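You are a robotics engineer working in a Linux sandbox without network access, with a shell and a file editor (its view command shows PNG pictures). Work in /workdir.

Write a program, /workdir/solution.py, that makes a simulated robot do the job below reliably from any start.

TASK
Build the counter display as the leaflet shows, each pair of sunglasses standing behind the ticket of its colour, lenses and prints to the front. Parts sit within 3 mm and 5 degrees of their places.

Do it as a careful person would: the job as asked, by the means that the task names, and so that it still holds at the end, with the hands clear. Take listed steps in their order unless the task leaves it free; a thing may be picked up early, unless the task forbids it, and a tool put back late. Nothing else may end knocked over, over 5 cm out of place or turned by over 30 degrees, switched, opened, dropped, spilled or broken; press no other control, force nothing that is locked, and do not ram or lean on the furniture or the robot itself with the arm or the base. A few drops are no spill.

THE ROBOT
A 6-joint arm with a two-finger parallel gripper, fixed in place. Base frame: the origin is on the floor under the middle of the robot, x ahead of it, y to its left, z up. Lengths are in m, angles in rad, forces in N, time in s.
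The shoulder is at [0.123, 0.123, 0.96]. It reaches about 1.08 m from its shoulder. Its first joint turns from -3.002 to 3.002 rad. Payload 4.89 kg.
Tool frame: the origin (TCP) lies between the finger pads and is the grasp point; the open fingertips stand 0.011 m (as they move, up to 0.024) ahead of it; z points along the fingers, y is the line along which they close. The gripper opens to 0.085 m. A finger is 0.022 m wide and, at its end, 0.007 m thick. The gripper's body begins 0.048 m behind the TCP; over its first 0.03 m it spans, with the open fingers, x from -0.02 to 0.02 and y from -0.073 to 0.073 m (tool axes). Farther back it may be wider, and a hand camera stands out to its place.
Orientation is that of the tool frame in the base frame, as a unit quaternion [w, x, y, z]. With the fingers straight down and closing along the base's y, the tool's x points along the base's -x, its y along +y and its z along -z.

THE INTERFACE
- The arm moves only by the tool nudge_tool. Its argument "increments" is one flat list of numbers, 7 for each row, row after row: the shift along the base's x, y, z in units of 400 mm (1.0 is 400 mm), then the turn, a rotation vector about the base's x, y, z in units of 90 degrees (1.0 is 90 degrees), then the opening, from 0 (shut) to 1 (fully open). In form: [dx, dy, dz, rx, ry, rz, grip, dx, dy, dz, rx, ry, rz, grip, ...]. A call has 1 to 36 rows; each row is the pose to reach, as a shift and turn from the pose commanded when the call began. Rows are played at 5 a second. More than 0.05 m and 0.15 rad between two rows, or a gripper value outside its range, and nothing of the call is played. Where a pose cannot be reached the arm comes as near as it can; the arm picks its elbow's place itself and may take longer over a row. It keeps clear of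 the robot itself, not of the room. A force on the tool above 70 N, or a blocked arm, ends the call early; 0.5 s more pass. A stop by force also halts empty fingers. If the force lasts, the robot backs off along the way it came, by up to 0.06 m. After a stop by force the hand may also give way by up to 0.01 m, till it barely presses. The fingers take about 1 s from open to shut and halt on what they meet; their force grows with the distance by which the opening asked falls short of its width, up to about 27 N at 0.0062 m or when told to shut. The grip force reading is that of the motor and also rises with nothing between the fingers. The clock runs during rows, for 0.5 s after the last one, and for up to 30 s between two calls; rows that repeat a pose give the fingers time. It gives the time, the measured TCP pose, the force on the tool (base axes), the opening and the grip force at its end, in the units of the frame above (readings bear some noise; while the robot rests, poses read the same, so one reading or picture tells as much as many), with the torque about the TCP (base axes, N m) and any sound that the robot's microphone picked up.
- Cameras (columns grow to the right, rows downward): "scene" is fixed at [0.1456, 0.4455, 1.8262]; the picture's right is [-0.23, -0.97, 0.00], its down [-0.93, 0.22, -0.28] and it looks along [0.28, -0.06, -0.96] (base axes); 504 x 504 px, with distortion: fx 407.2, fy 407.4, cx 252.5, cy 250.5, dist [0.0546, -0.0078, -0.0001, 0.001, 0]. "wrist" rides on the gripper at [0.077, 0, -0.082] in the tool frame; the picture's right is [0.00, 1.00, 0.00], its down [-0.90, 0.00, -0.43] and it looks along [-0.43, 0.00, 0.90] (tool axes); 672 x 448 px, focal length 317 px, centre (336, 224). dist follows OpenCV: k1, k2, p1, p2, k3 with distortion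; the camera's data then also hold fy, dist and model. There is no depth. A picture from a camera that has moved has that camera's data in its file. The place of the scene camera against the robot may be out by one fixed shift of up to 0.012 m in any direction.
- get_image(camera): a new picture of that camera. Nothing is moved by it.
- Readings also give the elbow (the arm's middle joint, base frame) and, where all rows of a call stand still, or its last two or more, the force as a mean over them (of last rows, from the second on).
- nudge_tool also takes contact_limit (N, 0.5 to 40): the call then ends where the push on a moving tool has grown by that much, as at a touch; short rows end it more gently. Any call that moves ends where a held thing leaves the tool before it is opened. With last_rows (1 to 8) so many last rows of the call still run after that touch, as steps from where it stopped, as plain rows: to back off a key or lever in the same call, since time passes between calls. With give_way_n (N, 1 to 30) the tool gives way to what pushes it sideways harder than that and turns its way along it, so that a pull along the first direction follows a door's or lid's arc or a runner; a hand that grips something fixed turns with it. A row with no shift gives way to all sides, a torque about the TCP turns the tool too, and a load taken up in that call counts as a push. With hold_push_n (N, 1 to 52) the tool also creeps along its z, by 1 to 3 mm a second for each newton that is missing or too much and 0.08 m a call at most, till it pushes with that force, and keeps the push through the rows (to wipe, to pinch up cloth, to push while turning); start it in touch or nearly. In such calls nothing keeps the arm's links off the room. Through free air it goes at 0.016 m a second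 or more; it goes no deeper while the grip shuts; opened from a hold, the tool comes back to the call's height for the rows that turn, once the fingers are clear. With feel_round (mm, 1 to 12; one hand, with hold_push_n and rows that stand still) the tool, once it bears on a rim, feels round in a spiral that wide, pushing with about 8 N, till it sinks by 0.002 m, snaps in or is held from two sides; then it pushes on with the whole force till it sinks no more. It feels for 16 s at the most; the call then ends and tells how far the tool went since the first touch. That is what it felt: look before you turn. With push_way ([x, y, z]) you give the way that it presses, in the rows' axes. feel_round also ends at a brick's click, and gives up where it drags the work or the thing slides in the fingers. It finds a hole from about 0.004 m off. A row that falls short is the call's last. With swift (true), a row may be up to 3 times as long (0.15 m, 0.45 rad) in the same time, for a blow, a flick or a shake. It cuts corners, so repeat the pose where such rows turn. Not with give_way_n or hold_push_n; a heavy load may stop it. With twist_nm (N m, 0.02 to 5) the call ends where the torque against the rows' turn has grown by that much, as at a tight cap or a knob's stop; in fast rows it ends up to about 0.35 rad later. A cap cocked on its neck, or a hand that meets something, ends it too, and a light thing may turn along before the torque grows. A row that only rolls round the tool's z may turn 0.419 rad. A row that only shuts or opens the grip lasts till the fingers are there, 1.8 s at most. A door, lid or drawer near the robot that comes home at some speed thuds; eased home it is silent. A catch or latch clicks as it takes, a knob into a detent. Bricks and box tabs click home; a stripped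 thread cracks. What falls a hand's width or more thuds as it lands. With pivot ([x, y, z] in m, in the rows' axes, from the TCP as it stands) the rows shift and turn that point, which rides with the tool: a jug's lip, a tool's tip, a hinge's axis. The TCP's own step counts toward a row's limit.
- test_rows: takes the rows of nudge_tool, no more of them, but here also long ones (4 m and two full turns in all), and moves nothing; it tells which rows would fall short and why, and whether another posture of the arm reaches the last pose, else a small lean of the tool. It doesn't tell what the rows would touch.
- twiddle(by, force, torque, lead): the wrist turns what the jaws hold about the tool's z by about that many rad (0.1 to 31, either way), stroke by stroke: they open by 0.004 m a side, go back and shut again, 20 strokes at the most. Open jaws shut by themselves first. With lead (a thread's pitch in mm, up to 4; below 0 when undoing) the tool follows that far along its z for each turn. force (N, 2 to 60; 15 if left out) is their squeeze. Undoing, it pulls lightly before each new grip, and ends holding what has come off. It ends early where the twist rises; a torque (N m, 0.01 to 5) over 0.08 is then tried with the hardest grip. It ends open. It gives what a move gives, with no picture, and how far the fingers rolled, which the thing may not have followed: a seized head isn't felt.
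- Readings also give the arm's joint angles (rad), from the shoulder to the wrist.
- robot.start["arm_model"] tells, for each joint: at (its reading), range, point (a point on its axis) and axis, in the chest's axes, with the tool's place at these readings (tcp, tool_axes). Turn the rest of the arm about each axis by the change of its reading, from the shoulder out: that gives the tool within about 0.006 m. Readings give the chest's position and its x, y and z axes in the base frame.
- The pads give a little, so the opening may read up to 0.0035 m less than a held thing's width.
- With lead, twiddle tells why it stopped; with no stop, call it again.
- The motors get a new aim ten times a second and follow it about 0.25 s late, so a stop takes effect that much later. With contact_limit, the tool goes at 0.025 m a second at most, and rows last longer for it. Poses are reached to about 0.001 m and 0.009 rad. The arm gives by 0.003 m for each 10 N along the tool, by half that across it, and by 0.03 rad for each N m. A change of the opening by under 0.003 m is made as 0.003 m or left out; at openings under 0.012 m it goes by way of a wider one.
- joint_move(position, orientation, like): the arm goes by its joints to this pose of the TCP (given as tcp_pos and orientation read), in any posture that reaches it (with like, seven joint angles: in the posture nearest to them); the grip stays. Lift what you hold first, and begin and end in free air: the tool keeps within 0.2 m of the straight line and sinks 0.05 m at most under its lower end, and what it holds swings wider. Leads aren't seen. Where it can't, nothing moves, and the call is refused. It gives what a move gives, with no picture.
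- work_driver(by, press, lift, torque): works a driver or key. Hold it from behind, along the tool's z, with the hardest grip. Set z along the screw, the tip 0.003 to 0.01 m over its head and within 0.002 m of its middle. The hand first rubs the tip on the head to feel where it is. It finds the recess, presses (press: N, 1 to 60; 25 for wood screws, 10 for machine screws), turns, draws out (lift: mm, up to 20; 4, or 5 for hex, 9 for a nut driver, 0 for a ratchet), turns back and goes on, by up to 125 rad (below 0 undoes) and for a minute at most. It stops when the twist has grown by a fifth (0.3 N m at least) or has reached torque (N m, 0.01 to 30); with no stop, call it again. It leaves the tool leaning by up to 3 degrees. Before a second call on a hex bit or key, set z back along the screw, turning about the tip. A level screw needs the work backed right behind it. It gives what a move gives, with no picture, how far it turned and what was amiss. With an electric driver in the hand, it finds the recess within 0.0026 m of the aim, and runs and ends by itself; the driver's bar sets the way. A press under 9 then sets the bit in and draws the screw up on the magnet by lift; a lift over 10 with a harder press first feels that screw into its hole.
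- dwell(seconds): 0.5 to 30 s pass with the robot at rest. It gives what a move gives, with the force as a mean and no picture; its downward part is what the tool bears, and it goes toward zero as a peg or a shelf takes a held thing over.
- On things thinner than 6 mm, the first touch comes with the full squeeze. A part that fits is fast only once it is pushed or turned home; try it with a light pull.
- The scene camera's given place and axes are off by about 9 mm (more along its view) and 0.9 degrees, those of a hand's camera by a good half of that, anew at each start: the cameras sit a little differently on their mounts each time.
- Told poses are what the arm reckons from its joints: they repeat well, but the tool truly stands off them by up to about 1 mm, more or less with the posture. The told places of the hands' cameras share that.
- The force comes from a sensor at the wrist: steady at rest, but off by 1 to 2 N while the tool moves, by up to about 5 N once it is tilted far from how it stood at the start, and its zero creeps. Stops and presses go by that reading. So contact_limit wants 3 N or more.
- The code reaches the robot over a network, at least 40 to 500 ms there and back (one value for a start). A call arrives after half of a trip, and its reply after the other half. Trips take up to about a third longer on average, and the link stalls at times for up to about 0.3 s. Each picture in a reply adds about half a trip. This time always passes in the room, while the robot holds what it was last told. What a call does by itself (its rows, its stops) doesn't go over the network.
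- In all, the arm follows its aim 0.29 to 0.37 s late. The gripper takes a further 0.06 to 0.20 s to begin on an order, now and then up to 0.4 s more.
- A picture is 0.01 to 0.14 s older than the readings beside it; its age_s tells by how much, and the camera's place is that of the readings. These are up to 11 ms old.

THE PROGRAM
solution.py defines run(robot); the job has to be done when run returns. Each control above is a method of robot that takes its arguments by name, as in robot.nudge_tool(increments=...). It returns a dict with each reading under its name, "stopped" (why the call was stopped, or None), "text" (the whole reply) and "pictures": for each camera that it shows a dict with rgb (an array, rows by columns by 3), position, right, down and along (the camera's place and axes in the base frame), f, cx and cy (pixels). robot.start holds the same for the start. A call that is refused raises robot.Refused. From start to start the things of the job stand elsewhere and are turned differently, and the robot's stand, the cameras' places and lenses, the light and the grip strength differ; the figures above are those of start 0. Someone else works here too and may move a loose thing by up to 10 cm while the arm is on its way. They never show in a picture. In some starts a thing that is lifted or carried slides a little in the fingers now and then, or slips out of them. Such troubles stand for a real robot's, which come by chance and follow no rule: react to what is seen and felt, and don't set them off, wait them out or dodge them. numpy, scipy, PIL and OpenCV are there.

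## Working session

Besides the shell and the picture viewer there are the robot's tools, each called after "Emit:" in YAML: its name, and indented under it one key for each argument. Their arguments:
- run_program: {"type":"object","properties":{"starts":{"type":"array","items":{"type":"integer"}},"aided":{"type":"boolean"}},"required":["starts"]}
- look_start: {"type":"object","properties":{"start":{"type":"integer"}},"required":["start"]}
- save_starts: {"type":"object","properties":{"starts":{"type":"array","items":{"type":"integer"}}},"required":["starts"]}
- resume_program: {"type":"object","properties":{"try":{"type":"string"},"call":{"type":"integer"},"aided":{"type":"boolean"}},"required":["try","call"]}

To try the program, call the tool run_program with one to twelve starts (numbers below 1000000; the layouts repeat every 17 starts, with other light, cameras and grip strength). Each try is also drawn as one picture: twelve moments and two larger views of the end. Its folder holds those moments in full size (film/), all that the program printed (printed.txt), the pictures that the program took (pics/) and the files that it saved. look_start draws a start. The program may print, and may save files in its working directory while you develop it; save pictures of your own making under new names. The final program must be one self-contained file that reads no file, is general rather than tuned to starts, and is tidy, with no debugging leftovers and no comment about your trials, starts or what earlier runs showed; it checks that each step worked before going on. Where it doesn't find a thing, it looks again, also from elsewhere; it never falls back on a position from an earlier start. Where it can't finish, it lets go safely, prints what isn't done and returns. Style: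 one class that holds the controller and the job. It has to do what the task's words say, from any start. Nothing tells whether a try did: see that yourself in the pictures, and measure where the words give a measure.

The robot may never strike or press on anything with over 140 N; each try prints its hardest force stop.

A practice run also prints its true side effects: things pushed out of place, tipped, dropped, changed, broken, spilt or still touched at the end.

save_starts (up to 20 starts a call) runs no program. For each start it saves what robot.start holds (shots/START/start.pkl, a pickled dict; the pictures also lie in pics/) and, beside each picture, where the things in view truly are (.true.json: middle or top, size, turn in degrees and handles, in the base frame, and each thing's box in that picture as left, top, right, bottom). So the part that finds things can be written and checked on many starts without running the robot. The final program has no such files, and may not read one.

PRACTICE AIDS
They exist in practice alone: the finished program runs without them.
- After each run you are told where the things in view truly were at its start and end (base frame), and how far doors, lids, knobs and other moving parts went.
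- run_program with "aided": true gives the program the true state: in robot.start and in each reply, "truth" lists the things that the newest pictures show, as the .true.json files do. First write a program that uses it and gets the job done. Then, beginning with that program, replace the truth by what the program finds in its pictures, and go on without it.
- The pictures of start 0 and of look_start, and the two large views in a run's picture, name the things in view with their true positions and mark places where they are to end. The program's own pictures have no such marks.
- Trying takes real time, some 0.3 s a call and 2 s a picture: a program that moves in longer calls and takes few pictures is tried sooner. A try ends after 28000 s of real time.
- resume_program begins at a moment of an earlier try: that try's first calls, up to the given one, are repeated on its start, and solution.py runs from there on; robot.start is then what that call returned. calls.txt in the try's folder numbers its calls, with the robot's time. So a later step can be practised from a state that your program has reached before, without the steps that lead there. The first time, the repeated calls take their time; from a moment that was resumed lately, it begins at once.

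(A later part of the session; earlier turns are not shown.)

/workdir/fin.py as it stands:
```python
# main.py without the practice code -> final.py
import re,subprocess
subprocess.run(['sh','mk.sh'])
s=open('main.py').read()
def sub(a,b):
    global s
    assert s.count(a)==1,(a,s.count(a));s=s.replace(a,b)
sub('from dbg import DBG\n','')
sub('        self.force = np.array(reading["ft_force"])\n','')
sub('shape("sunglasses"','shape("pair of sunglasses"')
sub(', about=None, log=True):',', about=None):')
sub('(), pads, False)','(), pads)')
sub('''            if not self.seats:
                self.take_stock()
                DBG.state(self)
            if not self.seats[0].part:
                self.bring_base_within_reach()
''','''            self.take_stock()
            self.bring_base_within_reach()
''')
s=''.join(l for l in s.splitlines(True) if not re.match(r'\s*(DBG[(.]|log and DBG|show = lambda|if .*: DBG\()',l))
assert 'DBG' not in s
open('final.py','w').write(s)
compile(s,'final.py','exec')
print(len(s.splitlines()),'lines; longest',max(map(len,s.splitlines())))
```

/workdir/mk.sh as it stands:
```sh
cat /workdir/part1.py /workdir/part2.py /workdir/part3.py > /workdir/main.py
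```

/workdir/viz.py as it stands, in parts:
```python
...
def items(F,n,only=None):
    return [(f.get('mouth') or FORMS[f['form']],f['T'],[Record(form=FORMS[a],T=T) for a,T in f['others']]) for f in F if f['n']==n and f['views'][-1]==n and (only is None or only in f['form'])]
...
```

```bash
cd /workdir; grep -v -E " align | travel |  move |sockets (True|False) 0.[012]" runs/086_start212/dbg.txt | cut -c1-260 | head -90
```

```text
#1 ===== header None [0.00 74.0 162.0]
#8 NOTE recover
#14 NOTE recover (0.49 0.41 365 None [-45.8 239.3 17.0] [0.00 1.00 0.00]) (0.54 0.29 92 None [-42.2 258.4 23.2] [0.10 1.00 0.00])
#20 NOTE ends header 36.0 0.54 0.81 0.29
#20 NOTE ends header 36.0 0.54 0.81 0.28
#20 sockets True 0.65
#20 sockets True 0.65
#20 sockets True 0.65
#20 sockets True 0.65
#20 NOTE recover (0.53 0.40 725 None [45.4 -108.9 6.04] [-0.00 -0.00 1.00]) (0.55 0.38 814 None [46.9 -110.6 5.42] [0.00 -0.00 1.00]) (0.50 0.39 726 None [45.5 -108.9 5.27] [0.00 -0.00 1.00])
#26 NOTE ends header 45.0 0.60 0.81 0.13
#26 sockets True 0.67
#26 sockets True 0.66
#26 NOTE ends header 48.0 0.55 0.83 0.19
#26 sockets True 0.69
#26 sockets True 0.69
#26 NOTE recover (0.51 0.40 1054 None [-40.7 126.9 -29.1] [0.00 1.00 0.00]) (0.48 0.41 298 None [-65.8 221.6 -28.2] [0.00 1.00 -0.00])
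#32 base 0.63 1182 [-0.30 0.13 -0.11] -0.01
#32 NOTE ends header 36.0 0.63 0.87 0.17
#32 NOTE ends header 27.0 0.45 0.91 0.28
#32 sockets False 0.71
#32 sockets False 0.71
#32 sockets True 0.71
#32 sockets False 0.71
#32 sockets False 0.71
#32 sockets True 0.71
#32 NOTE recover (0.91 0.69 1692 None [-98.8 -73.3 -139.5] [0.00 -0.00 -1.00]) (0.91 0.68 1692 None [-98.8 -73.3 -139.5] [-0.00 0.00 -1.00]) (0.93 0.63 1692 None [-99.0 -73.5 -139.5] [0.00 -0.00 -1.00])
#38 sockets False 0.69
#38 sockets False 0.69
#38 NOTE recover (0.89 0.62 1911 None [0.17 -0.05 -0.03] [-0.00 -0.00 -1.00]) (0.89 0.57 1911 None [0.26 0.02 -0.03] [-0.00 -0.00 -1.00]) (0.63 0.54 100 None [190.2 -110.7 -27.0] [0.00 1.00 0.00])
#40 lettering header None 2.50 9.50 False
#42 lettering header None 34.1 21.0 True
#42 NOTE stand up 12.6 [-1.00 0.00 0.00] [386.6 -155.6] [[0.56 0.00 0.83] [-93.4 0.00 -1.90]]
#42 grasp 3.41 [-93.4 0.00 -1.90] 146.0 44.0
#44 pregrasp 0.97 360 [-0.01 -0.10 0.12] [0.00 0.00 0.05]
#47 gripped 26.0 26.0 [-0.80 0.40 -0.30] [-0.09 0.32 -0.11]
#48 anchor 0.83 253 [0.42 -0.28 0.05] -0.03
#50 held header  (0.61 0.83 [-0.01 0.00 0.07] -0.10) 
#52 held header  (0.54 0.80 [0.01 0.19 0.15] -0.14) 
#53 rested [4.00 -0.60 -2.60] [-0.19 -0.30 0.06]
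#55 ===== header None [0.00 74.0 162.0]
#62 NOTE recover (0.86 0.68 784 None [-0.37 -0.71 -0.29] [-1.00 0.00 0.00]) (0.77 0.65 1180 None [-0.42 -0.73 -0.17] [-1.00 -0.00 0.00]) (0.86 0.63 784 None [-0.36 -0.75 -0.30] [-1.00 0.00 0.00])
#64 lettering header None 1.80 23.5 True
#66 lettering header None 39.0 19.5 False
#66 NOTE stand up 11.6 [0.00 0.00 1.00] [416.6 -167.6] [[-0.67 -0.00 -0.74] [96.1 0.00 35.8]]
#66 grasp 1.48 [96.1 0.00 35.8] 42.0 44.0
#68 pregrasp 1.00 154 [-0.21 -0.03 -1.28] [-0.40 0.00 -0.00]
#71 gripped 26.0 26.0 [3.80 -0.50 -3.00] [0.54 -0.09 -0.12]
#72 anchor 0.89 133 [0.01 0.33 -0.19] -0.00
#74 held header  (0.84 0.99 [-0.05 -0.01 -0.52] -0.02) 
#77 held header  (0.59 1.00 [-0.59 -0.12 -0.20] 0.05) 
#78 rested [3.20 -1.40 -2.20] [0.06 0.21 -1.04]
#80 ===== header None [0.00 74.0 162.0]
#87 sockets False 0.64
#87 sockets True 0.64
#87 sockets True 0.64
#87 sockets False 0.42
#87 sockets True 0.40
#87 sockets False 0.64
#87 sockets True 0.64
#87 sockets True 0.64
#87 NOTE recover (0.96 0.65 1921 None [-0.10 0.05 0.10] [-0.00 0.00 -1.00]) (0.96 0.60 1921 None [-0.09 0.03 0.10] [-0.00 0.00 -1.00]) (0.54 0.44 568 None [-82.5 131.1 99.8] [-1.00 0.00 0.00])
#89 lettering header None 94.2 15.5 True
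#89 NOTE stand up 9.46 [-1.00 0.00 0.00] [398.6 -137.6] [[0.83 0.00 0.56] [-108.9 0.00 -4.43]]
#89 grasp 4.00 [-108.9 0.00 -4.43] 124.0 44.0
#91 pregrasp 0.99 549 [0.07 0.22 0.06] [-0.00 0.00 -0.00]
#94 gripped 26.0 26.0 [4.60 0.70 -1.20] [-0.16 0.28 0.55]
#95 anchor 0.96 510 [0.21 -0.36 0.08] -0.05
#97 held header  (0.62 0.97 [0.09 0.04 0.16] 0.03) 
#99 held header  (0.56 0.95 [-0.04 0.08 -0.00] 0.00) 
#100 rested [-0.20 0.50 -0.90] [-0.50 -0.78 0.02]
#102 ===== header None [0.00 74.0 162.0]
#109 NOTE recover (0.84 0.67 1056 None [-1.05 -0.58 -0.02] [-1.00 0.00 0.00]) (0.84 0.67 1056 None [-1.05 -0.57 -0.01] [-1.00 0.00 0.00]) (0.85 0.62 1055 None [-1.05 -0.58 -0.00] [-1.00 0.00 0.00])
#111 lettering header None 59.9 16.0 True
#111 NOTE stand up 10.9 [0.00 0.00 1.00] [416.6 -167.6] [[0.83 0.00 -0.56] [-99.9 0.00 31.4]]
#111 grasp 1.72 [-99.9 0.00 31.4] 56.0 44.0
#113 pregrasp 0.98 206 [0.61 0.07 -1.03] [0.79 -0.00 -0.00]
#116 gripped 26.0 26.0 [2.80 -0.50 -1.00] [0.63 -0.28 -0.74]
#117 anchor 0.99 222 [-0.02 -0.62 -0.48] 0.02
#119 held header  (0.76 0.99 [0.13 -0.02 -0.21] -0.08) 
#122 held header  (0.70 1.00 [-0.14 -0.19 -0.19] 0.02) 
#123 rested [4.00 0.00 -2.20] [0.27 -0.26 -1.40]
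#125 ===== header None [0.00 74.0 162.0]
#132 sockets False 0.42
#132 sockets True 0.41
#132 NOTE recover (0.96 0.65 1092 None [-0.45 -0.26 -0.02] [-0.00 0.00 1.00]) (0.95 0.65 1092 None [-0.45 -0.27 -0.03] [-0.00 0.00 1.00]) (0.95 0.65 1092 None [-0.45 -0.26 -0.02] [-0.00 0.00 1.00])
#134 lettering header None 3.48 17.0 False
#136 lettering header None 38.8 17.0 True
#136 grasp 4.96 [0.00 0.00 39.0] 0.00 48.0
#139 pregrasp 1.00 208 [0.56 -0.28 -0.38] [0.00 -0.00 -0.01]
```

```bash
cd /workdir; grep -v -E " align | travel |  move |sockets (True|False) 0.[012]" runs/086_start212/dbg.txt | cut -c1-260 | tail -n +91; python3 viz.py runs/086_start212 1.0 3 58: 62: 64: 66: 105: 109: 
```

```text
#142 gripped 26.0 26.0 [0.50 -0.80 0.00] [-0.08 0.77 -0.93]
#143 anchor 0.88 139 [0.00 0.09 -0.01] -0.01
#145 held header  (0.65 0.93 [0.00 -0.01 0.13] 0.04) 
#147 held header  (0.54 0.91 [-0.00 -0.02 0.10] 0.09) 
#149 held header  (0.54 0.94 [-0.00 -0.00 0.01] 0.09) 
#149 base 0.90 192 [-1.06 -0.36 0.70] 0.12
#149 carrier upright 0.68 227 [0.31 0.40 -0.21] [-0.04 0.34 0.35]
#149 carrier upright 0.00 0 [1.39 0.18 -0.11] [0.07 0.01 0.24]
#153 insert (0 0) -0.74 [1.20 -1.20 -0.10] [-0.16 -0.11 -0.74]
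#158 base 0.60 536 [0.57 0.30 -0.05] -0.09
#158 placed header 538 (0.92 0.63 [0.38 0.26 -0.11] [0.32 -0.09 -0.29]) (0.92 0.63 [0.38 0.26 -0.11] [0.32 -0.09 -0.29])
```

View /workdir/v/a.png

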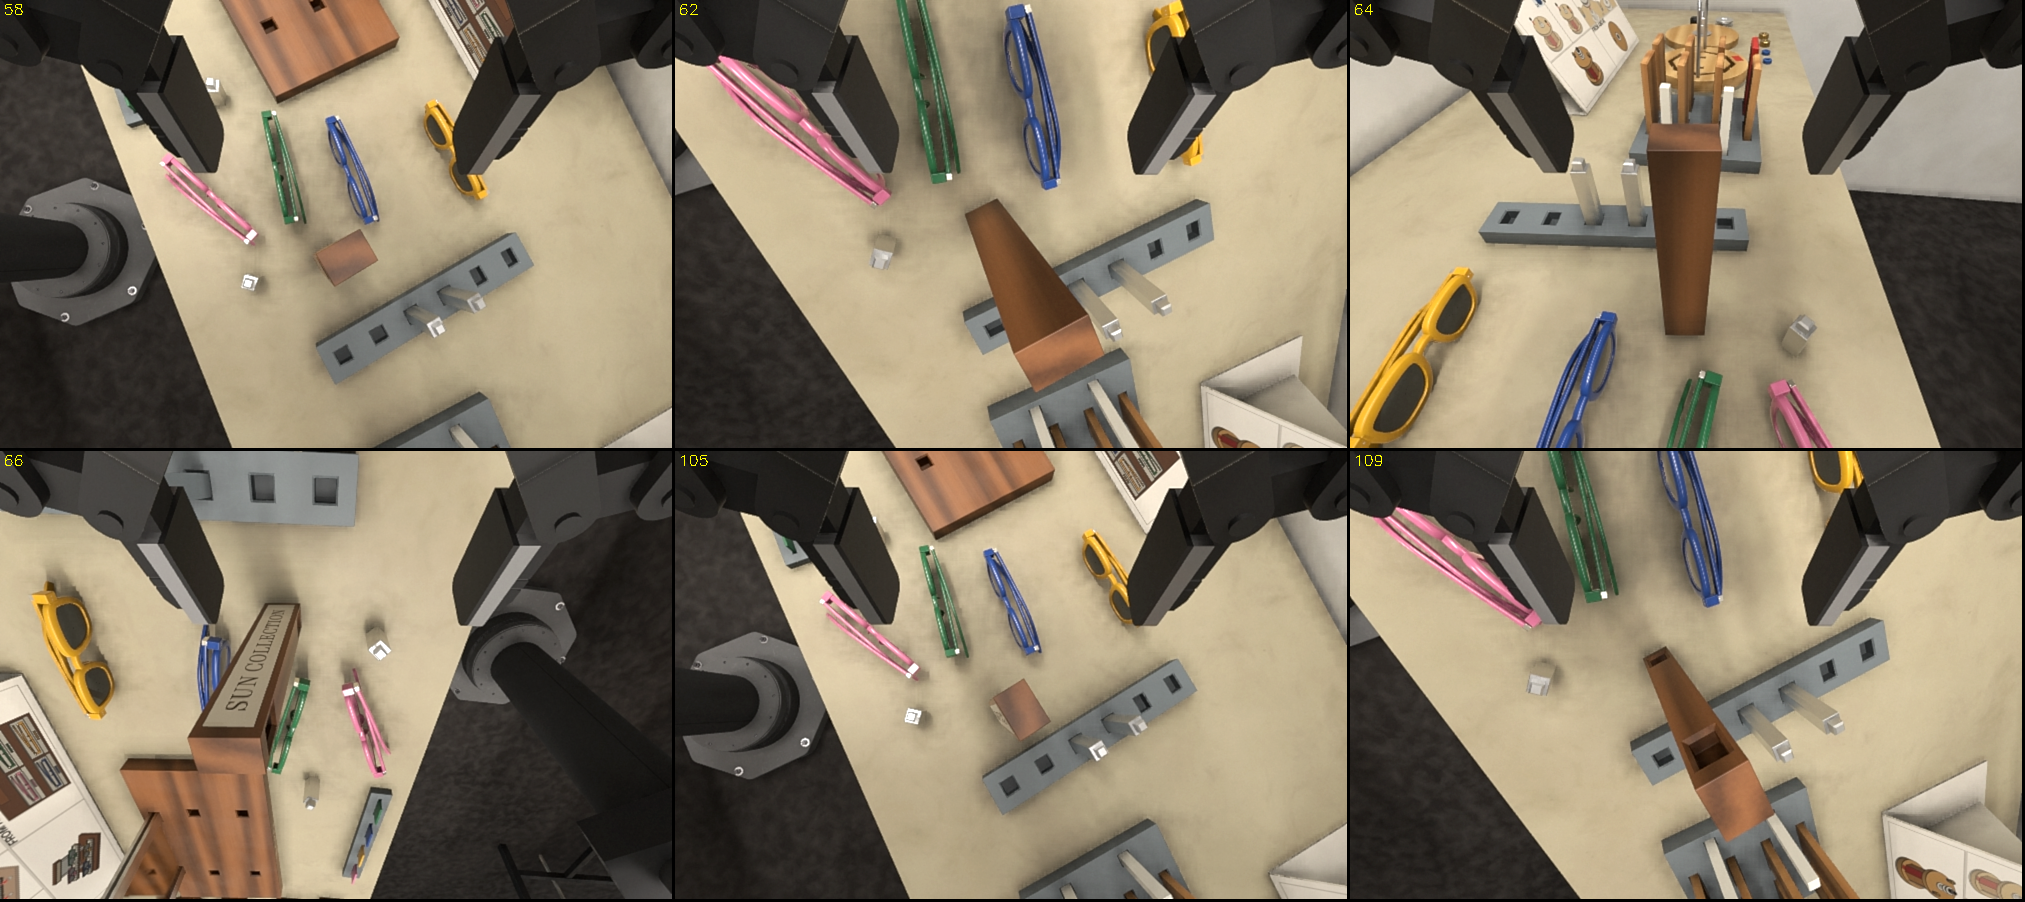

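```bash
cd /workdir; rm -f resume.txt; python3 fin.py && python3 lint.py; cp final.py solution.py; grep -n -i -E "dbg|pickle|open\(|truth" solution.py; wc -l solution.py; awk 'length>132' solution.py | wc -l; diff safe_080.py solution.py
```

```text
2136 lines; longest 132
never called run
never called __init__
fields never read {'maxiter', 'eps'} set()
2136 solution.py
0
208c208,210
< HEADER = shape("header", cuboid(196, 26, 36) + (rim(22, 16, 0, -75) + rim(22, 16, 0, 75)) * 3, [block(196, 26, 0, 36)], 2.0,
---
> SOCKET_RIMS = rim(26.6, 20.2, 0, -75) + rim(26.6, 20.2, 0, 75)
> SOCKETS = shape("sockets", SOCKET_RIMS, [block(196, 26, 0, 36)], 1.0)
> HEADER = shape("header", cuboid(196, 26, 36) + SOCKET_RIMS * 3, [block(196, 26, 0, 36)], 2.0,
835,838c837,844
<             T, worth = self.search(form, seen.T, views, (20, 0, 0, 0, 0, 0), (1,) * 6, others, about, probes)
<             far = apart(T, seen.T)
<             if far > 1.5 and worth > self.support(form, seen.T, views, others, about, probes) + 0.03 + 0.005 * far:
<                 return self.fit(form, T, views, sigma, others, middle(form, T))
---
>             here = self.support(form, seen.T, views, others, about, probes)
>             for span, needed in ((48, seen.good + 0.1), (20, 0)):
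>                 T, worth = self.search(form, seen.T, views, (span, 0, 0, 0, 0, 0), (1,) * 6, others, about, probes)
>                 far = apart(T, seen.T)
>                 if far > 1.5 and worth > here + 0.03 + 0.005 * min(far, 20):
>                     anew = self.fit(form, T, views, sigma, others, middle(form, T))
>                     if anew.good >= needed:
>                         return anew
1194c1200
<         """Looks at a part and its neighbours, until the part is found."""
---
>         """Looks at a part and its neighbours, until the part is found; once more if it has been moved."""
1198a1205
>             before = carrier.T
1207c1214
<             if found:
---
>             if found and (part.astray or apart(before, carrier.T) < 20):
1260c1267
<                 and self.rests(part, seen.T) and self.shows_its_material(part, seen.T, views)]
---
>                 and self.rests(part, seen.T) and self.looks_the_part(part, seen.T, views)]
1262,1263c1269,1274
<     def shows_its_material(self, part, T, views):
<         """Whether a cradle shows white on top unless it is upside down, and a ticket's colour is not that of its sunglasses."""
---
>     def looks_the_part(self, part, T, views):
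>         """Whether the views show the right face of a part at T.
> 
>         Only an upright cradle is white on top, only an overturned header has its sockets there,
>         and a ticket's colour must not be that of its sunglasses.
>         """
1267c1278
<         if part.form is not CRADLE or abs(T[2, 2]) < 0.7:
---
>         if part.form not in (CRADLE, HEADER) or abs(T[2, 2]) < 0.7:
1268a1280,1282
>         if part.form is HEADER:
>             overturned = T @ pose(z=36) @ turn("x", np.pi) if stands(T) else T
>             return (self.support(SOCKETS, overturned, views) < 0.38) == stands(T)
1774c1788
<         if seen.count < (200 if part.form is MIRROR else 100):
---
>         if seen.count < (200 if part.form is MIRROR or seat.part else 100):
1806c1820
<             part.astray = early > 5
---
>             part.astray |= early > 5
2095a2110
>                 print(f"Setback in step {seat.step}: {setback}.")
```

Emit:
run_program:
  starts: [216,217,218,219,220,221,222,223,224,225]
  aided: false

```text
start 216: the program ran to its end; ended at 1181 s after 559 calls; force stops 0; side effects: none; picture: runs/087_start216/film.png
truly, at the start (base frame, m): display base middle [0.437, 0.607, 0.751], turned -47.0 degrees; short post middle [0.763, 0.182, 0.763], turned -108.0 degrees; display cradle middle [0.051, 0.692, 0.751], turned -52.0 degrees; blue ticket middle [0.278, 0.445, 0.757], turned -43.0 degrees; blue sunglasses middle [0.597, 0.369, 0.764], turned -22.0 degrees; short post middle [0.444, 0.393, 0.763], turned -118.0 degrees; display cradle middle [0.129, 0.742, 0.751], turned -49.0 degrees; yellow ticket middle [0.234, 0.486, 0.757], turned -43.0 degrees; yellow sunglasses middle [0.704, 0.435, 0.764], turned -23.0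 degrees; tall post middle [0.665, 0.219, 0.794], turned -46.0 degrees; display cradle middle [0.193, 0.787, 0.751], turned -45.0 degrees; pink ticket middle [0.19, 0.527, 0.757], turned -43.0 degrees; pink sunglasses middle [0.399, 0.307, 0.764], turned 93.0 degrees; tall post middle [0.701, 0.254, 0.794], turned -46.0 degrees; display cradle middle [0.276, 0.844, 0.751], turned 115.0 degrees; green ticket middle [0.322, 0.405, 0.757], turned -43.0 degrees
truly, at the end (base frame, m): display base middle [0.437, 0.607, 0.751], turned -47.0 degrees; display cradle middle [0.386, 0.676, 0.843], turned -47.0 degrees; blue ticket middle [0.319, 0.614, 0.809], turned -47.0 degrees; blue sunglasses middle [0.339, 0.631, 0.822], turned -48.0 degrees; display cradle middle [0.334, 0.627, 0.793], turned -47.0 degrees; yellow ticket middle [0.436, 0.49, 0.809], turned -48.0 degrees; yellow sunglasses middle [0.454, 0.509, 0.822], turned -48.0 degrees; tall post middle [0.39, 0.68, 0.794], turned -47.0 degrees; display cradle middle [0.502, 0.552, 0.843], turned -47.0 degrees; pink ticket middle [0.372, 0.663, 0.859], turned -47.0 degrees; pink sunglasses middle [0.391, 0.68, 0.872], turned -48.0 degrees; tall post middle [0.507, 0.556, 0.794], turned 43.0 degrees; display cradle middle [0.45, 0.503, 0.793], turned -47.0 degrees; green ticket middle [0.488, 0.539, 0.859], turned -47.0 degrees; green sunglasses middle [0.507, 0.556, 0.872], turned -47.0 degrees; grooved upright middle [0.44, 0.713, 0.829], turned 133.0 degrees

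start 217: the program ran to its end; ended at 1136 s after 573 calls; force stops 0; side effects: none; picture: runs/087_start217/film.png
truly, at the start (base frame, m): display base middle [0.477, 0.572, 0.751], turned -48.0 degrees; short post middle [0.739, 0.068, 0.763], turned 55.0 degrees; display cradle middle [0.083, 0.643, 0.751], turned 117.0 degrees; blue ticket middle [0.298, 0.389, 0.757], turned -42.0 degrees; blue sunglasses middle [0.621, 0.315, 0.764], turned -43.0 degrees; short post middle [0.564, 0.157, 0.763], turned -75.0 degrees; display cradle middle [0.167, 0.69, 0.751], turned -45.0 degrees; yellow ticket middle [0.254, 0.429, 0.757], turned -42.0 degrees; yellow sunglasses middle [0.672, 0.397, 0.764], turned -85.0 degrees; tall post middle [0.742, 0.208, 0.794], turned -37.0 degrees; display cradle middle [0.232, 0.772, 0.751], turned -28.0 degrees; pink ticket middle [0.209, 0.469, 0.757], turned -42.0 degrees; pink sunglasses middle [0.511, 0.242, 0.764], turned -13.0 degrees; tall post middle [0.772, 0.248, 0.794], turned -37.0 degrees; display cradle middle [0.395, 0.892, 0.751], turned 12.0 degrees; green ticket middle [0.343, 0.348, 0.757], turned -42.0 degrees
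truly, at the end (base frame, m): display base middle [0.477, 0.572, 0.751], turned -48.0 degrees; display cradle middle [0.374, 0.594, 0.793], turned -48.0 degrees; blue ticket middle [0.359, 0.581, 0.809], turned -48.0 degrees; blue sunglasses middle [0.379, 0.596, 0.822], turned -47.0 degrees; display cradle middle [0.489, 0.468, 0.793], turned -48.0 degrees; yellow ticket middle [0.474, 0.455, 0.809], turned -47.0 degrees; yellow sunglasses middle [0.493, 0.472, 0.822], turned -48.0 degrees; tall post middle [0.432, 0.645, 0.794], turned -48.0 degrees; display cradle middle [0.542, 0.516, 0.843], turned -48.0 degrees; pink ticket middle [0.413, 0.629, 0.859], turned -48.0 degrees; pink sunglasses middle [0.433, 0.645, 0.872], turned -48.0 degrees; tall post middle [0.547, 0.52, 0.794], turned 42.0 degrees; display cradle middle [0.427, 0.642, 0.843], turned -48.0 degrees; green ticket middle [0.528, 0.503, 0.859], turned -48.0 degrees; green sunglasses middle [0.546, 0.519, 0.872], turned -48.0 degrees; grooved upright middle [0.481, 0.677, 0.829], turned 132.0 degrees
Setback in step 5: the cradle is no longer where it was.

start 218: the program ran to its end; ended at 1168 s after 563 calls; force stops 0; side effects: none; picture: runs/087_start218/film.png
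truly, at the start (base frame, m): display base middle [0.531, 0.53, 0.751], turned -46.0 degrees; short post middle [0.527, 0.288, 0.763], turned -130.0 degrees; display cradle middle [0.173, 0.561, 0.751], turned -37.0 degrees; blue ticket middle [0.371, 0.369, 0.757], turned -38.0 degrees; blue sunglasses middle [0.696, 0.298, 0.764], turned -26.0 degrees; short post middle [0.868, 0.197, 0.763], turned -109.0 degrees; display cradle middle [0.237, 0.634, 0.751], turned -47.0 degrees; yellow ticket middle [0.324, 0.407, 0.757], turned -38.0 degrees; yellow sunglasses middle [0.822, 0.434, 0.764], turned -73.0 degrees; tall post middle [0.754, 0.165, 0.794], turned -44.0 degrees; display cradle middle [0.297, 0.731, 0.751], turned -53.0 degrees; pink ticket middle [0.277, 0.444, 0.757], turned -38.0 degrees; pink sunglasses middle [0.569, 0.142, 0.764], turned -63.0 degrees; tall post middle [0.789, 0.201, 0.794], turned -44.0 degrees; display cradle middle [0.312, 0.832, 0.751], turned 138.0 degrees; green ticket middle [0.418, 0.332, 0.757], turned -38.0 degrees
truly, at the end (base frame, m): display base middle [0.531, 0.53, 0.751], turned -46.0 degrees; display cradle middle [0.428, 0.548, 0.793], turned -45.0 degrees; blue ticket middle [0.414, 0.534, 0.809], turned -45.0 degrees; blue sunglasses middle [0.432, 0.551, 0.822], turned -47.0 degrees; display cradle middle [0.546, 0.426, 0.793], turned -46.0 degrees; yellow ticket middle [0.531, 0.413, 0.809], turned -46.0 degrees; yellow sunglasses middle [0.549, 0.43, 0.822], turned -46.0 degrees; tall post middle [0.483, 0.602, 0.794], turned -46.0 degrees; display cradle middle [0.597, 0.477, 0.843], turned -46.0 degrees; pink ticket middle [0.466, 0.584, 0.859], turned -45.0 degrees; pink sunglasses middle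 [0.484, 0.601, 0.872], turned -46.0 degrees; tall post middle [0.601, 0.48, 0.794], turned 44.0 degrees; display cradle middle [0.48, 0.598, 0.843], turned -45.0 degrees; green ticket middle [0.583, 0.463, 0.859], turned -46.0 degrees; green sunglasses middle [0.601, 0.481, 0.872], turned -45.0 degrees; grooved upright middle [0.531, 0.635, 0.829], turned 135.0 degrees

start 219: the program ran to its end; ended at 1335 s after 687 calls; force stops 0; side effects: none; picture: runs/087_start219/film.png
truly, at the start (base frame, m): display base middle [0.45, 0.611, 0.751], turned -46.0 degrees; short post middle [0.822, 0.219, 0.763], turned -115.0 degrees; display cradle middle [0.081, 0.673, 0.751], turned -43.0 degrees; blue ticket middle [0.3, 0.418, 0.757], turned -48.0 degrees; blue sunglasses middle [0.577, 0.363, 0.764], turned -41.0 degrees; short post middle [0.483, 0.387, 0.763], turned -14.0 degrees; display cradle middle [0.128, 0.738, 0.751], turned -44.0 degrees; yellow ticket middle [0.26, 0.463, 0.757], turned -48.0 degrees; yellow sunglasses middle [0.676, 0.391, 0.764], turned -53.0 degrees; tall post middle [0.687, 0.229, 0.794], turned -47.0 degrees; display cradle middle [0.203, 0.784, 0.751], turned -52.0 degrees; pink ticket middle [0.22, 0.508, 0.757], turned -48.0 degrees; pink sunglasses middle [0.528, 0.238, 0.764], turned -37.0 degrees; tall post middle [0.723, 0.263, 0.794], turned -47.0 degrees; display cradle middle [0.322, 0.974, 0.751], turned -133.0 degrees; green ticket middle [0.34, 0.374, 0.757], turned -48.0 degrees
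truly, at the end (base frame, m): display base middle [0.45, 0.611, 0.751], turned -46.0 degrees; display cradle middle [0.347, 0.63, 0.793], turned -46.0 degrees; blue ticket middle [0.333, 0.617, 0.809], turned -46.0 degrees; blue sunglasses middle [0.351, 0.635, 0.822], turned -48.0 degrees; display cradle middle [0.465, 0.508, 0.793], turned -46.0 degrees; yellow ticket middle [0.451, 0.494, 0.809], turned -46.0 degrees; yellow sunglasses middle [0.47, 0.511, 0.822], turned -47.0 degrees; tall post middle [0.403, 0.683, 0.794], turned -46.0 degrees; display cradle middle [0.399, 0.679, 0.843], turned -46.0 degrees; pink ticket middle [0.385, 0.666, 0.859], turned -46.0 degrees; pink sunglasses middle [0.403, 0.684, 0.872], turned -48.0 degrees; tall post middle [0.521, 0.561, 0.794], turned 44.0 degrees; display cradle middle [0.517, 0.558, 0.843], turned -46.0 degrees; green ticket middle [0.503, 0.545, 0.859], turned -46.0 degrees; green sunglasses middle [0.521, 0.562, 0.872], turned -46.0 degrees; grooved upright middle [0.451, 0.717, 0.829], turned 134.0 degrees
Setback in step 6: the cradle is no longer where it was.
Setback in step 6: the cradle lies where it cannot be grasped.
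Setback in step 8: the pair of sunglasses does not sit right.
Setback in step 8: the pair of sunglasses did not go into its seat.

start 220: the program ran to its end; ended at 1250 s after 569 calls; force stops 0; side effects: none; picture: runs/087_start220/film.png
truly, at the start (base frame, m): display base middle [0.599, 0.517, 0.751], turned -43.0 degrees; short post middle [0.571, 0.264, 0.763], turned 147.0 degrees; display cradle middle [0.177, 0.605, 0.751], turned -56.0 degrees; blue ticket middle [0.446, 0.334, 0.757], turned -42.0 degrees; blue sunglasses middle [0.782, 0.287, 0.764], turned -32.0 degrees; short post middle [0.96, 0.367, 0.763], turned 149.0 degrees; display cradle middle [0.284, 0.625, 0.751], turned -39.0 degrees; yellow ticket middle [0.401, 0.374, 0.757], turned -42.0 degrees; yellow sunglasses middle [0.879, 0.436, 0.764], turned -51.0 degrees; tall post middle [0.894, 0.21, 0.794], turned -42.0 degrees; display cradle middle [0.341, 0.713, 0.751], turned -37.0 degrees; pink ticket middle [0.357, 0.414, 0.757], turned -42.0 degrees; pink sunglasses middle [0.614, 0.149, 0.764], turned -52.0 degrees; tall post middle [0.927, 0.247, 0.794], turned -42.0 degrees; display cradle middle [0.458, 0.778, 0.751], turned 124.0 degrees; green ticket middle [0.491, 0.294, 0.757], turned -42.0 degrees
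truly, at the end (base frame, m): display base middle [0.599, 0.517, 0.751], turned -43.0 degrees; display cradle middle [0.668, 0.466, 0.843], turned -43.0 degrees; blue ticket middle [0.482, 0.516, 0.809], turned -43.0 degrees; blue sunglasses middle [0.498, 0.534, 0.822], turned -45.0 degrees; display cradle middle [0.619, 0.413, 0.793], turned -43.0 degrees; yellow ticket middle [0.606, 0.399, 0.809], turned -43.0 degrees; yellow sunglasses middle [0.622, 0.419, 0.822], turned -45.0 degrees; tall post middle [0.548, 0.587, 0.794], turned -43.0 degrees; display cradle middle [0.495, 0.53, 0.793], turned -43.0 degrees; pink ticket middle [0.53, 0.568, 0.859], turned -43.0 degrees; pink sunglasses middle [0.548, 0.587, 0.872], turned -45.0 degrees; tall post middle [0.672, 0.471, 0.794], turned 47.0 degrees; display cradle middle [0.544, 0.583, 0.843], turned -43.0 degrees; green ticket middle [0.655, 0.452, 0.859], turned -43.0 degrees; green sunglasses middle [0.673, 0.471, 0.872], turned -43.0 degrees; grooved upright middle [0.595, 0.622, 0.829], turned -43.0 degrees

start 221: the program ran to its end; ended at 1153 s after 582 calls; force stops 0; side effects: none; picture: runs/087_start221/film.png
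truly, at the start (base frame, m): display base middle [0.502, 0.635, 0.751], turned -46.0 degrees; short post middle [0.904, 0.444, 0.763], turned 64.0 degrees; display cradle middle [0.144, 0.652, 0.751], turned 128.0 degrees; blue ticket middle [0.368, 0.41, 0.757], turned -52.0 degrees; blue sunglasses middle [0.699, 0.359, 0.764], turned -47.0 degrees; short post middle [0.495, 0.35, 0.763], turned 111.0 degrees; display cradle middle [0.191, 0.722, 0.751], turned -44.0 degrees; yellow ticket middle [0.331, 0.457, 0.757], turned -52.0 degrees; yellow sunglasses middle [0.725, 0.447, 0.764], turned -24.0 degrees; tall post middle [0.77, 0.206, 0.794], turned -39.0 degrees; display cradle middle [0.264, 0.787, 0.751], turned -45.0 degrees; pink ticket middle [0.294, 0.504, 0.757], turned -52.0 degrees; pink sunglasses middle [0.595, 0.216, 0.764], turned 106.0 degrees; tall post middle [0.802, 0.244, 0.794], turned -39.0 degrees; display cradle middle [0.377, 0.88, 0.751], turned 63.0 degrees; green ticket middle [0.405, 0.363, 0.757], turned -52.0 degrees
truly, at the end (base frame, m): display base middle [0.502, 0.635, 0.751], turned -46.0 degrees; display cradle middle [0.518, 0.532, 0.793], turned -46.0 degrees; blue ticket middle [0.384, 0.639, 0.809], turned -46.0 degrees; blue sunglasses middle [0.403, 0.658, 0.822], turned -47.0 degrees; display cradle middle [0.569, 0.582, 0.843], turned -45.0 degrees; yellow ticket middle [0.504, 0.518, 0.809], turned -46.0 degrees; yellow sunglasses middle [0.522, 0.537, 0.822], turned -47.0 degrees; tall post middle [0.454, 0.707, 0.794], turned -45.0 degrees; display cradle middle [0.398, 0.653, 0.793], turned -46.0 degrees; pink ticket middle [0.435, 0.69, 0.859], turned -46.0 degrees; pink sunglasses middle [0.455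, 0.707, 0.872], turned -47.0 degrees; tall post middle [0.573, 0.586, 0.794], turned 45.0 degrees; display cradle middle [0.45, 0.703, 0.843], turned -45.0 degrees; green ticket middle [0.555, 0.569, 0.859], turned -45.0 degrees; green sunglasses middle [0.574, 0.586, 0.872], turned -45.0 degrees; grooved upright middle [0.503, 0.741, 0.829], turned 134.0 degrees
Setback in step 6: the fingers did not get hold of the cradle.

start 222: the program ran to its end; ended at 1475 s after 630 calls; force stops 0; side effects: none; picture: runs/087_start222/film.png
truly, at the start (base frame, m): display base middle [0.661, 0.541, 0.751], turned -48.0 degrees; short post middle [0.916, 0.009, 0.763], turned -103.0 degrees; display cradle middle [0.294, 0.584, 0.751], turned 142.0 degrees; blue ticket middle [0.557, 0.323, 0.757], turned -38.0 degrees; blue sunglasses middle [0.861, 0.281, 0.764], turned -44.0 degrees; short post middle [0.83, 0.162, 0.763], turned -104.0 degrees; display cradle middle [0.349, 0.692, 0.751], turned -41.0 degrees; yellow ticket middle [0.51, 0.36, 0.757], turned -38.0 degrees; yellow sunglasses middle [0.944, 0.339, 0.764], turned -15.0 degrees; tall post middle [0.897, 0.12, 0.794], turned -42.0 degrees; display cradle middle [0.462, 0.748, 0.751], turned -55.0 degrees; pink ticket middle [0.463, 0.397, 0.757], turned -38.0 degrees; pink sunglasses middle [0.677, 0.16, 0.764], turned -47.0 degrees; tall post middle [0.93, 0.157, 0.794], turned -42.0 degrees; display cradle middle [0.478, 0.928, 0.751], turned -32.0 degrees; green ticket middle [0.604, 0.286, 0.757], turned -38.0 degrees
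truly, at the end (base frame, m): display base middle [0.638, 0.521, 0.751], turned -48.0 degrees; display cradle middle [0.648, 0.416, 0.793], turned -48.0 degrees; blue ticket middle [0.521, 0.531, 0.809], turned -48.0 degrees; blue sunglasses middle [0.54, 0.548, 0.822], turned -50.0 degrees; display cradle middle [0.59, 0.592, 0.843], turned -48.0 degrees; yellow ticket middle [0.632, 0.403, 0.808], turned -49.0 degrees; yellow sunglasses middle [0.652, 0.418, 0.822], turned -50.0 degrees; tall post middle [0.594, 0.595, 0.794], turned -48.0 degrees; display cradle middle [0.535, 0.544, 0.793], turned -48.0 degrees; pink ticket middle [0.576, 0.579, 0.859], turned -48.0 degrees; pink sunglasses middle [0.595, 0.596, 0.872], turned -50.0 degrees; tall post middle [0.707, 0.468, 0.794], turned 42.0 degrees; display cradle middle [0.703, 0.464, 0.843], turned -48.0 degrees; green ticket middle [0.688, 0.451, 0.859], turned -48.0 degrees; green sunglasses middle [0.706, 0.469, 0.872], turned -48.0 degrees; grooved upright middle [0.644, 0.626, 0.829], turned -48.0 degrees
Setback in step 6: the cradle left the fingers.
Setback in step 6: the cradle left the fingers.

start 223: the program ran to its end; ended at 1232 s after 600 calls; force stops 0; side effects: none; picture: runs/087_start223/film.png
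truly, at the start (base frame, m): display base middle [0.573, 0.646, 0.751], turned -40.0 degrees; short post middle [0.87, 0.245, 0.763], turned -169.0 degrees; display cradle middle [0.149, 0.735, 0.751], turned -44.0 degrees; blue ticket middle [0.396, 0.455, 0.757], turned -38.0 degrees; blue sunglasses middle [0.737, 0.419, 0.764], turned -48.0 degrees; short post middle [0.823, 0.164, 0.763], turned -64.0 degrees; display cradle middle [0.26, 0.738, 0.751], turned -38.0 degrees; yellow ticket middle [0.348, 0.491, 0.757], turned -38.0 degrees; yellow sunglasses middle [0.824, 0.503, 0.764], turned -51.0 degrees; tall post middle [0.768, 0.272, 0.794], turned -44.0 degrees; display cradle middle [0.33, 0.826, 0.751], turned -63.0 degrees; pink ticket middle [0.301, 0.528, 0.757], turned -38.0 degrees; pink sunglasses middle [0.577, 0.272, 0.764], turned -75.0 degrees; tall post middle [0.803, 0.308, 0.794], turned -44.0 degrees; display cradle middle [0.428, 0.945, 0.751], turned 35.0 degrees; green ticket middle [0.443, 0.418, 0.757], turned -38.0 degrees
truly, at the end (base frame, m): display base middle [0.545, 0.612, 0.751], turned -40.0 degrees; display cradle middle [0.57, 0.51, 0.793], turned -39.0 degrees; blue ticket middle [0.428, 0.604, 0.809], turned -40.0 degrees; blue sunglasses middle [0.444, 0.624, 0.822], turned -41.0 degrees; display cradle middle [0.617, 0.566, 0.843], turned -39.0 degrees; yellow ticket middle [0.557, 0.494, 0.808], turned -40.0 degrees; yellow sunglasses middle [0.573, 0.513, 0.822], turned -41.0 degrees; tall post middle [0.489, 0.679, 0.794], turned -39.0 degrees; display cradle middle [0.44, 0.619, 0.793], turned -39.0 degrees; pink ticket middle [0.473, 0.659, 0.859], turned -40.0 degrees; pink sunglasses middle [0.489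, 0.68, 0.872], turned -41.0 degrees; tall post middle [0.62, 0.57, 0.794], turned 50.0 degrees; display cradle middle [0.486, 0.674, 0.843], turned -39.0 degrees; green ticket middle [0.604, 0.55, 0.859], turned -39.0 degrees; green sunglasses middle [0.62, 0.57, 0.872], turned -39.0 degrees; grooved upright middle [0.534, 0.717, 0.829], turned 140.0 degrees

start 224: the program ran to its end; ended at 1229 s after 584 calls; force stops 0; side effects: none; picture: runs/087_start224/film.png
truly, at the start (base frame, m): display base middle [0.568, 0.59, 0.751], turned -46.0 degrees; short post middle [0.546, 0.404, 0.763], turned -129.0 degrees; display cradle middle [0.217, 0.665, 0.751], turned -38.0 degrees; blue ticket middle [0.41, 0.414, 0.757], turned -44.0 degrees; blue sunglasses middle [0.769, 0.342, 0.764], turned -50.0 degrees; short post middle [0.962, 0.45, 0.763], turned 154.0 degrees; display cradle middle [0.282, 0.722, 0.751], turned -50.0 degrees; yellow ticket middle [0.367, 0.455, 0.757], turned -44.0 degrees; yellow sunglasses middle [0.816, 0.422, 0.764], turned -48.0 degrees; tall post middle [0.784, 0.189, 0.794], turned -44.0 degrees; display cradle middle [0.341, 0.785, 0.751], turned -43.0 degrees; pink ticket middle [0.323, 0.497, 0.757], turned -44.0 degrees; pink sunglasses middle [0.627, 0.241, 0.764], turned -8.0 degrees; tall post middle [0.819, 0.225, 0.794], turned -44.0 degrees; display cradle middle [0.455, 0.868, 0.751], turned -147.0 degrees; green ticket middle [0.454, 0.373, 0.757], turned -44.0 degrees
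truly, at the end (base frame, m): display base middle [0.568, 0.59, 0.751], turned -46.0 degrees; display cradle middle [0.583, 0.486, 0.793], turned -46.0 degrees; blue ticket middle [0.45, 0.593, 0.809], turned -45.0 degrees; blue sunglasses middle [0.467, 0.611, 0.822], turned -47.0 degrees; display cradle middle [0.464, 0.607, 0.793], turned -45.0 degrees; yellow ticket middle [0.569, 0.472, 0.809], turned -46.0 degrees; yellow sunglasses middle [0.588, 0.491, 0.822], turned -47.0 degrees; tall post middle [0.52, 0.661, 0.794], turned -45.0 degrees; display cradle middle [0.515, 0.657, 0.843], turned -45.0 degrees; pink ticket middle [0.502, 0.644, 0.859], turned -45.0 degrees; pink sunglasses middle [0.52, 0.663, 0.872], turned -48.0 degrees; tall post middle [0.639, 0.54, 0.794], turned 45.0 degrees; display cradle middle [0.635, 0.536, 0.843], turned -45.0 degrees; green ticket middle [0.621, 0.523, 0.859], turned -46.0 degrees; green sunglasses middle [0.639, 0.54, 0.872], turned -45.0 degrees; grooved upright middle [0.568, 0.696, 0.829], turned 134.0 degrees

start 225: the program ran to its end; ended at 1214 s after 631 calls; force stops 0; side effects: none; picture: runs/087_start225/film.png
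truly, at the start (base frame, m): display base middle [0.668, 0.539, 0.751], turned -47.0 degrees; short post middle [0.665, 0.276, 0.763], turned -137.0 degrees; display cradle middle [0.26, 0.683, 0.751], turned 141.0 degrees; blue ticket middle [0.508, 0.39, 0.757], turned -38.0 degrees; blue sunglasses middle [0.835, 0.301, 0.764], turned -45.0 degrees; short post middle [0.898, 0.465, 0.763], turned -3.0 degrees; display cradle middle [0.358, 0.555, 0.751], turned 60.0 degrees; yellow ticket middle [0.461, 0.428, 0.757], turned -38.0 degrees; yellow sunglasses middle [0.868, 0.343, 0.764], turned -47.0 degrees; tall post middle [0.926, 0.152, 0.794], turned -30.0 degrees; display cradle middle [0.392, 0.712, 0.751], turned -44.0 degrees; pink ticket middle [0.414, 0.465, 0.757], turned -38.0 degrees; pink sunglasses middle [0.633, 0.232, 0.764], turned -42.0 degrees; tall post middle [0.951, 0.195, 0.794], turned -30.0 degrees; display cradle middle [0.472, 0.815, 0.751], turned 30.0 degrees; green ticket middle [0.555, 0.353, 0.757], turned -38.0 degrees
truly, at the end (base frame, m): display base middle [0.644, 0.516, 0.751], turned -47.0 degrees; display cradle middle [0.541, 0.536, 0.793], turned -47.0 degrees; blue ticket middle [0.527, 0.523, 0.809], turned -47.0 degrees; blue sunglasses middle [0.546, 0.541, 0.822], turned -48.0 degrees; display cradle middle [0.657, 0.412, 0.793], turned -47.0 degrees; yellow ticket middle [0.642, 0.399, 0.809], turned -47.0 degrees; yellow sunglasses middle [0.66, 0.417, 0.822], turned -48.0 degrees; tall post middle [0.598, 0.59, 0.794], turned -47.0 degrees; display cradle middle [0.71, 0.461, 0.843], turned -47.0 degrees; pink ticket middle [0.58, 0.573, 0.859], turned -47.0 degrees; pink sunglasses middle [0.599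, 0.591, 0.872], turned -49.0 degrees; tall post middle [0.714, 0.465, 0.794], turned 43.0 degrees; display cradle middle [0.594, 0.586, 0.843], turned -47.0 degrees; green ticket middle [0.696, 0.448, 0.859], turned -47.0 degrees; green sunglasses middle [0.715, 0.465, 0.872], turned -47.0 degrees; grooved upright middle [0.647, 0.622, 0.829], turned -47.0 degrees
Setback in step 8: the pair of sunglasses does not sit right.
```

```bash
cd /workdir; ls runs/087_start216; cat ends.py; cat > ck.py <<'E'
import numpy as np
# base x y yaw ; then name x y z yaw (mm, deg) copied from the run's end report
D={216:"437 607 -47|c 386 676 843 -47|tb 319 614 809 -47|gb 339 631 822 -48|c 334 627 793 -47|ty 436 490 809 -48|gy 454 509 822 -48|p 390 680 794 -47|c 502 552 843 -47|tp 372 663 859 -47|gp 391 680 872 -48|p 507 556 794 43|c 450 503 793 -47|tg 488 539 859 -47|gg 507 556 872 -47|u 440 713 829 133",
217:"477 572 -48|c 374 594 793 -48|tb 359 581 809 -48|gb 379 596 822 -47|c 489 468 793 -48|ty 474 455 809 -47|gy 493 472 822 -48|p 432 645 794 -48|c 542 516 843 -48|tp 413 629 859 -48|gp 433 645 872 -48|p 547 520 794 42|c 427 642 843 -48|tg 528 503 859 -48|gg 546 519 872 -48|u 481 677 829 132",
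218:"531 530 -46|c 428 548 793 -45|tb 414 534 809 -45|gb 432 551 822 -47|c 546 426 793 -46|ty 531 413 809 -46|gy 549 430 822 -46|p 483 602 794 -46|c 597 477 843 -46|tp 466 584 859 -45|gp 484 601 872 -46|p 601 480 794 44|c 480 598 843 -45|tg 583 463 859 -46|gg 601 481 872 -45|u 531 635 829 135",
219:"450 611 -46|c 347 630 793 -46|tb 333 617 809 -46|gb 351 635 822 -48|c 465 508 793 -46|ty 451 494 809 -46|gy 470 511 822 -47|p 403 683 794 -46|c 399 679 843 -46|tp 385 666 859 -46|gp 403 684 872 -48|p 521 561 794 44|c 517 558 843 -46|tg 503 545 859 -46|gg 521 562 872 -46|u 451 717 829 134",
220:"599 517 -43|c 668 466 843 -43|tb 482 516 809 -43|gb 498 534 822 -45|c 619 413 793 -43|ty 606 399 809 -43|gy 622 419 822 -45|p 548 587 794 -43|c 495 530 793 -43|tp 530 568 859 -43|gp 548 587 872 -45|p 672 471 794 47|c 544 583 843 -43|tg 655 452 859 -43|gg 673 471 872 -43|u 595 622 829 -43",
221:"502 635 -46|c 518 532 793 -46|tb 384 639 809 -46|gb 403 658 822 -47|c 569 582 843 -45|ty 504 518 809 -46|gy 522 537 822 -47|p 454 707 794 -45|c 398 653 793 -46|tp 435 690 859 -46|gp 455 707 872 -47|p 573 586 794 45|c 450 703 843 -45|tg 555 569 859 -45|gg 574 586 872 -45|u 503 741 829 134",
222:"638 521 -48|c 648 416 793 -48|tb 521 531 809 -48|gb 540 548 822 -50|c 590 592 843 -48|ty 632 403 808 -49|gy 652 418 822 -50|p 594 595 794 -48|c 535 544 793 -48|tp 576 579 859 -48|gp 595 596 872 -50|p 707 468 794 42|c 703 464 843 -48|tg 688 451 859 -48|gg 706 469 872 -48|u 644 626 829 -48",
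223:"545 612 -40|c 570 510 793 -39|tb 428 604 809 -40|gb 444 624 822 -41|c 617 566 843 -39|ty 557 494 808 -40|gy 573 513 822 -41|p 489 679 794 -39|c 440 619 793 -39|tp 473 659 859 -40|gp 489 680 872 -41|p 620 570 794 50|c 486 674 843 -39|tg 604 550 859 -39|gg 620 570 872 -39|u 534 717 829 140",
224:"568 590 -46|c 583 486 793 -46|tb 450 593 809 -45|gb 467 611 822 -47|c 464 607 793 -45|ty 569 472 809 -46|gy 588 491 822 -47|p 520 661 794 -45|c 515 657 843 -45|tp 502 644 859 -45|gp 520 663 872 -48|p 639 540 794 45|c 635 536 843 -45|tg 621 523 859 -46|gg 639 540 872 -45|u 568 696 829 134",
225:"644 516 -47|c 541 536 793 -47|tb 527 523 809 -47|gb 546 541 822 -48|c 657 412 793 -47|ty 642 399 809 -47|gy 660 417 822 -48|p 598 590 794 -47|c 710 461 843 -47|tp 580 573 859 -47|gp 599 591 872 -49|p 714 465 794 43|c 594 586 843 -47|tg 696 448 859 -47|gg 715 465 872 -47|u 647 622 829 -47"}
S={'c':[(x,y,z) for x in(-85,85) for y,z in((-62,793),(10,843))],'t':[(x,y,z) for x in(-85,85) for y,z in((-81.5,809),(-9.5,859))],
'g':[(x,y,z) for x in(-85,85) for y,z in((-56.3,822),(15.7,872))],'p':[(x,16,794) for x in(-85,85)],'u':[(x,74,829) for x in(-75,75)]}
from scipy.optimize import least_squares
for s,t in D.items():
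    t=t.split('|');b=np.array(t[0].split(),float);I=[(e.split()[0],np.array(e.split()[1:],float)) for e in t[1:]]
    def err(b,n,v):
        c,si=np.cos(np.radians(b[2])),np.sin(np.radians(b[2]));d=v[:2]-b[:2];l=np.array([c*d[0]+si*d[1],-si*d[0]+c*d[1],v[2]])
        return min((l-q for q in S[n[0]]),key=np.linalg.norm)
    r=least_squares(lambda x:np.concatenate([err(b+x,n,v)[:2] for n,v in I if n[0] in 'pu']+[x[:2],x[2:]]),np.zeros(3)).x
    E=[(round(np.linalg.norm(err(b+r,n,v)),1),n) for n,v in I]
    per={'p':90,'u':180}
    A=[abs((v[3]-b[2]-r[2]+per.get(n,360)/2)%per.get(n,360)-per.get(n,360)/2) for n,v in I]
    print(s,'worst',[(float(a),n) for a,n in sorted(E)[::-1][:3]],'deg',round(max(A),1))
E
python3 ck.py; python3 ends.py 087
```

```text
calls.txt
film
film.png
pics
printed.txt
solution.py
import sys,glob,cv2,numpy as np
ims=[]
for d in sorted(glob.glob('runs/%s_*'%sys.argv[1])):
    p=sorted(glob.glob(d+'/pics/*_wrist.png'))
    im=cv2.imread(p[-1])[::-1,::-1]
    im=np.ascontiguousarray(np.clip(im*min(2,215/np.percentile(im,97)),0,255).astype(np.uint8))
    im=cv2.resize(im,None,fx=0.75,fy=0.75,interpolation=cv2.INTER_AREA)
    cv2.putText(im,d[-3:],(3,16),0,.6,(0,255,255),2);ims.append(im)
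while len(ims)%4: ims.append(0*ims[0])
cv2.imwrite('v/ends.png',np.vstack([np.hstack(ims[i:i+4]) for i in range(0,len(ims),4)]))
216 worst [(2.3, 'gy'), (1.3, 'gb'), (0.7, 'tb')] deg 1.2
217 worst [(1.9, 'tb'), (1.5, 'gp'), (1.5, 'c')] deg 0.5
218 worst [(1.6, 'gp'), (1.5, 'tp'), (1.5, 'c')] deg 1.2
219 worst [(2.0, 'gb'), (1.6, 'tg'), (1.6, 'tb')] deg 2.1
220 worst [(1.3, 'gy'), (1.2, 'gg'), (0.8, 'tb')] deg 1.9
221 worst [(2.0, 'gy'), (1.3, 'gg'), (1.3, 'gb')] deg 1.3
222 worst [(2.3, 'ty'), (2.1, 'gy'), (1.8, 'gp')] deg 1.7
223 worst [(1.7, 'ty'), (1.7, 'gy'), (1.5, 'gp')] deg 1.3
224 worst [(1.6, 'gp'), (1.5, 'gy'), (1.3, 'gb')] deg 2.5
225 worst [(2.1, 'gp'), (1.5, 'gg'), (1.4, 'gy')] deg 2.0
```

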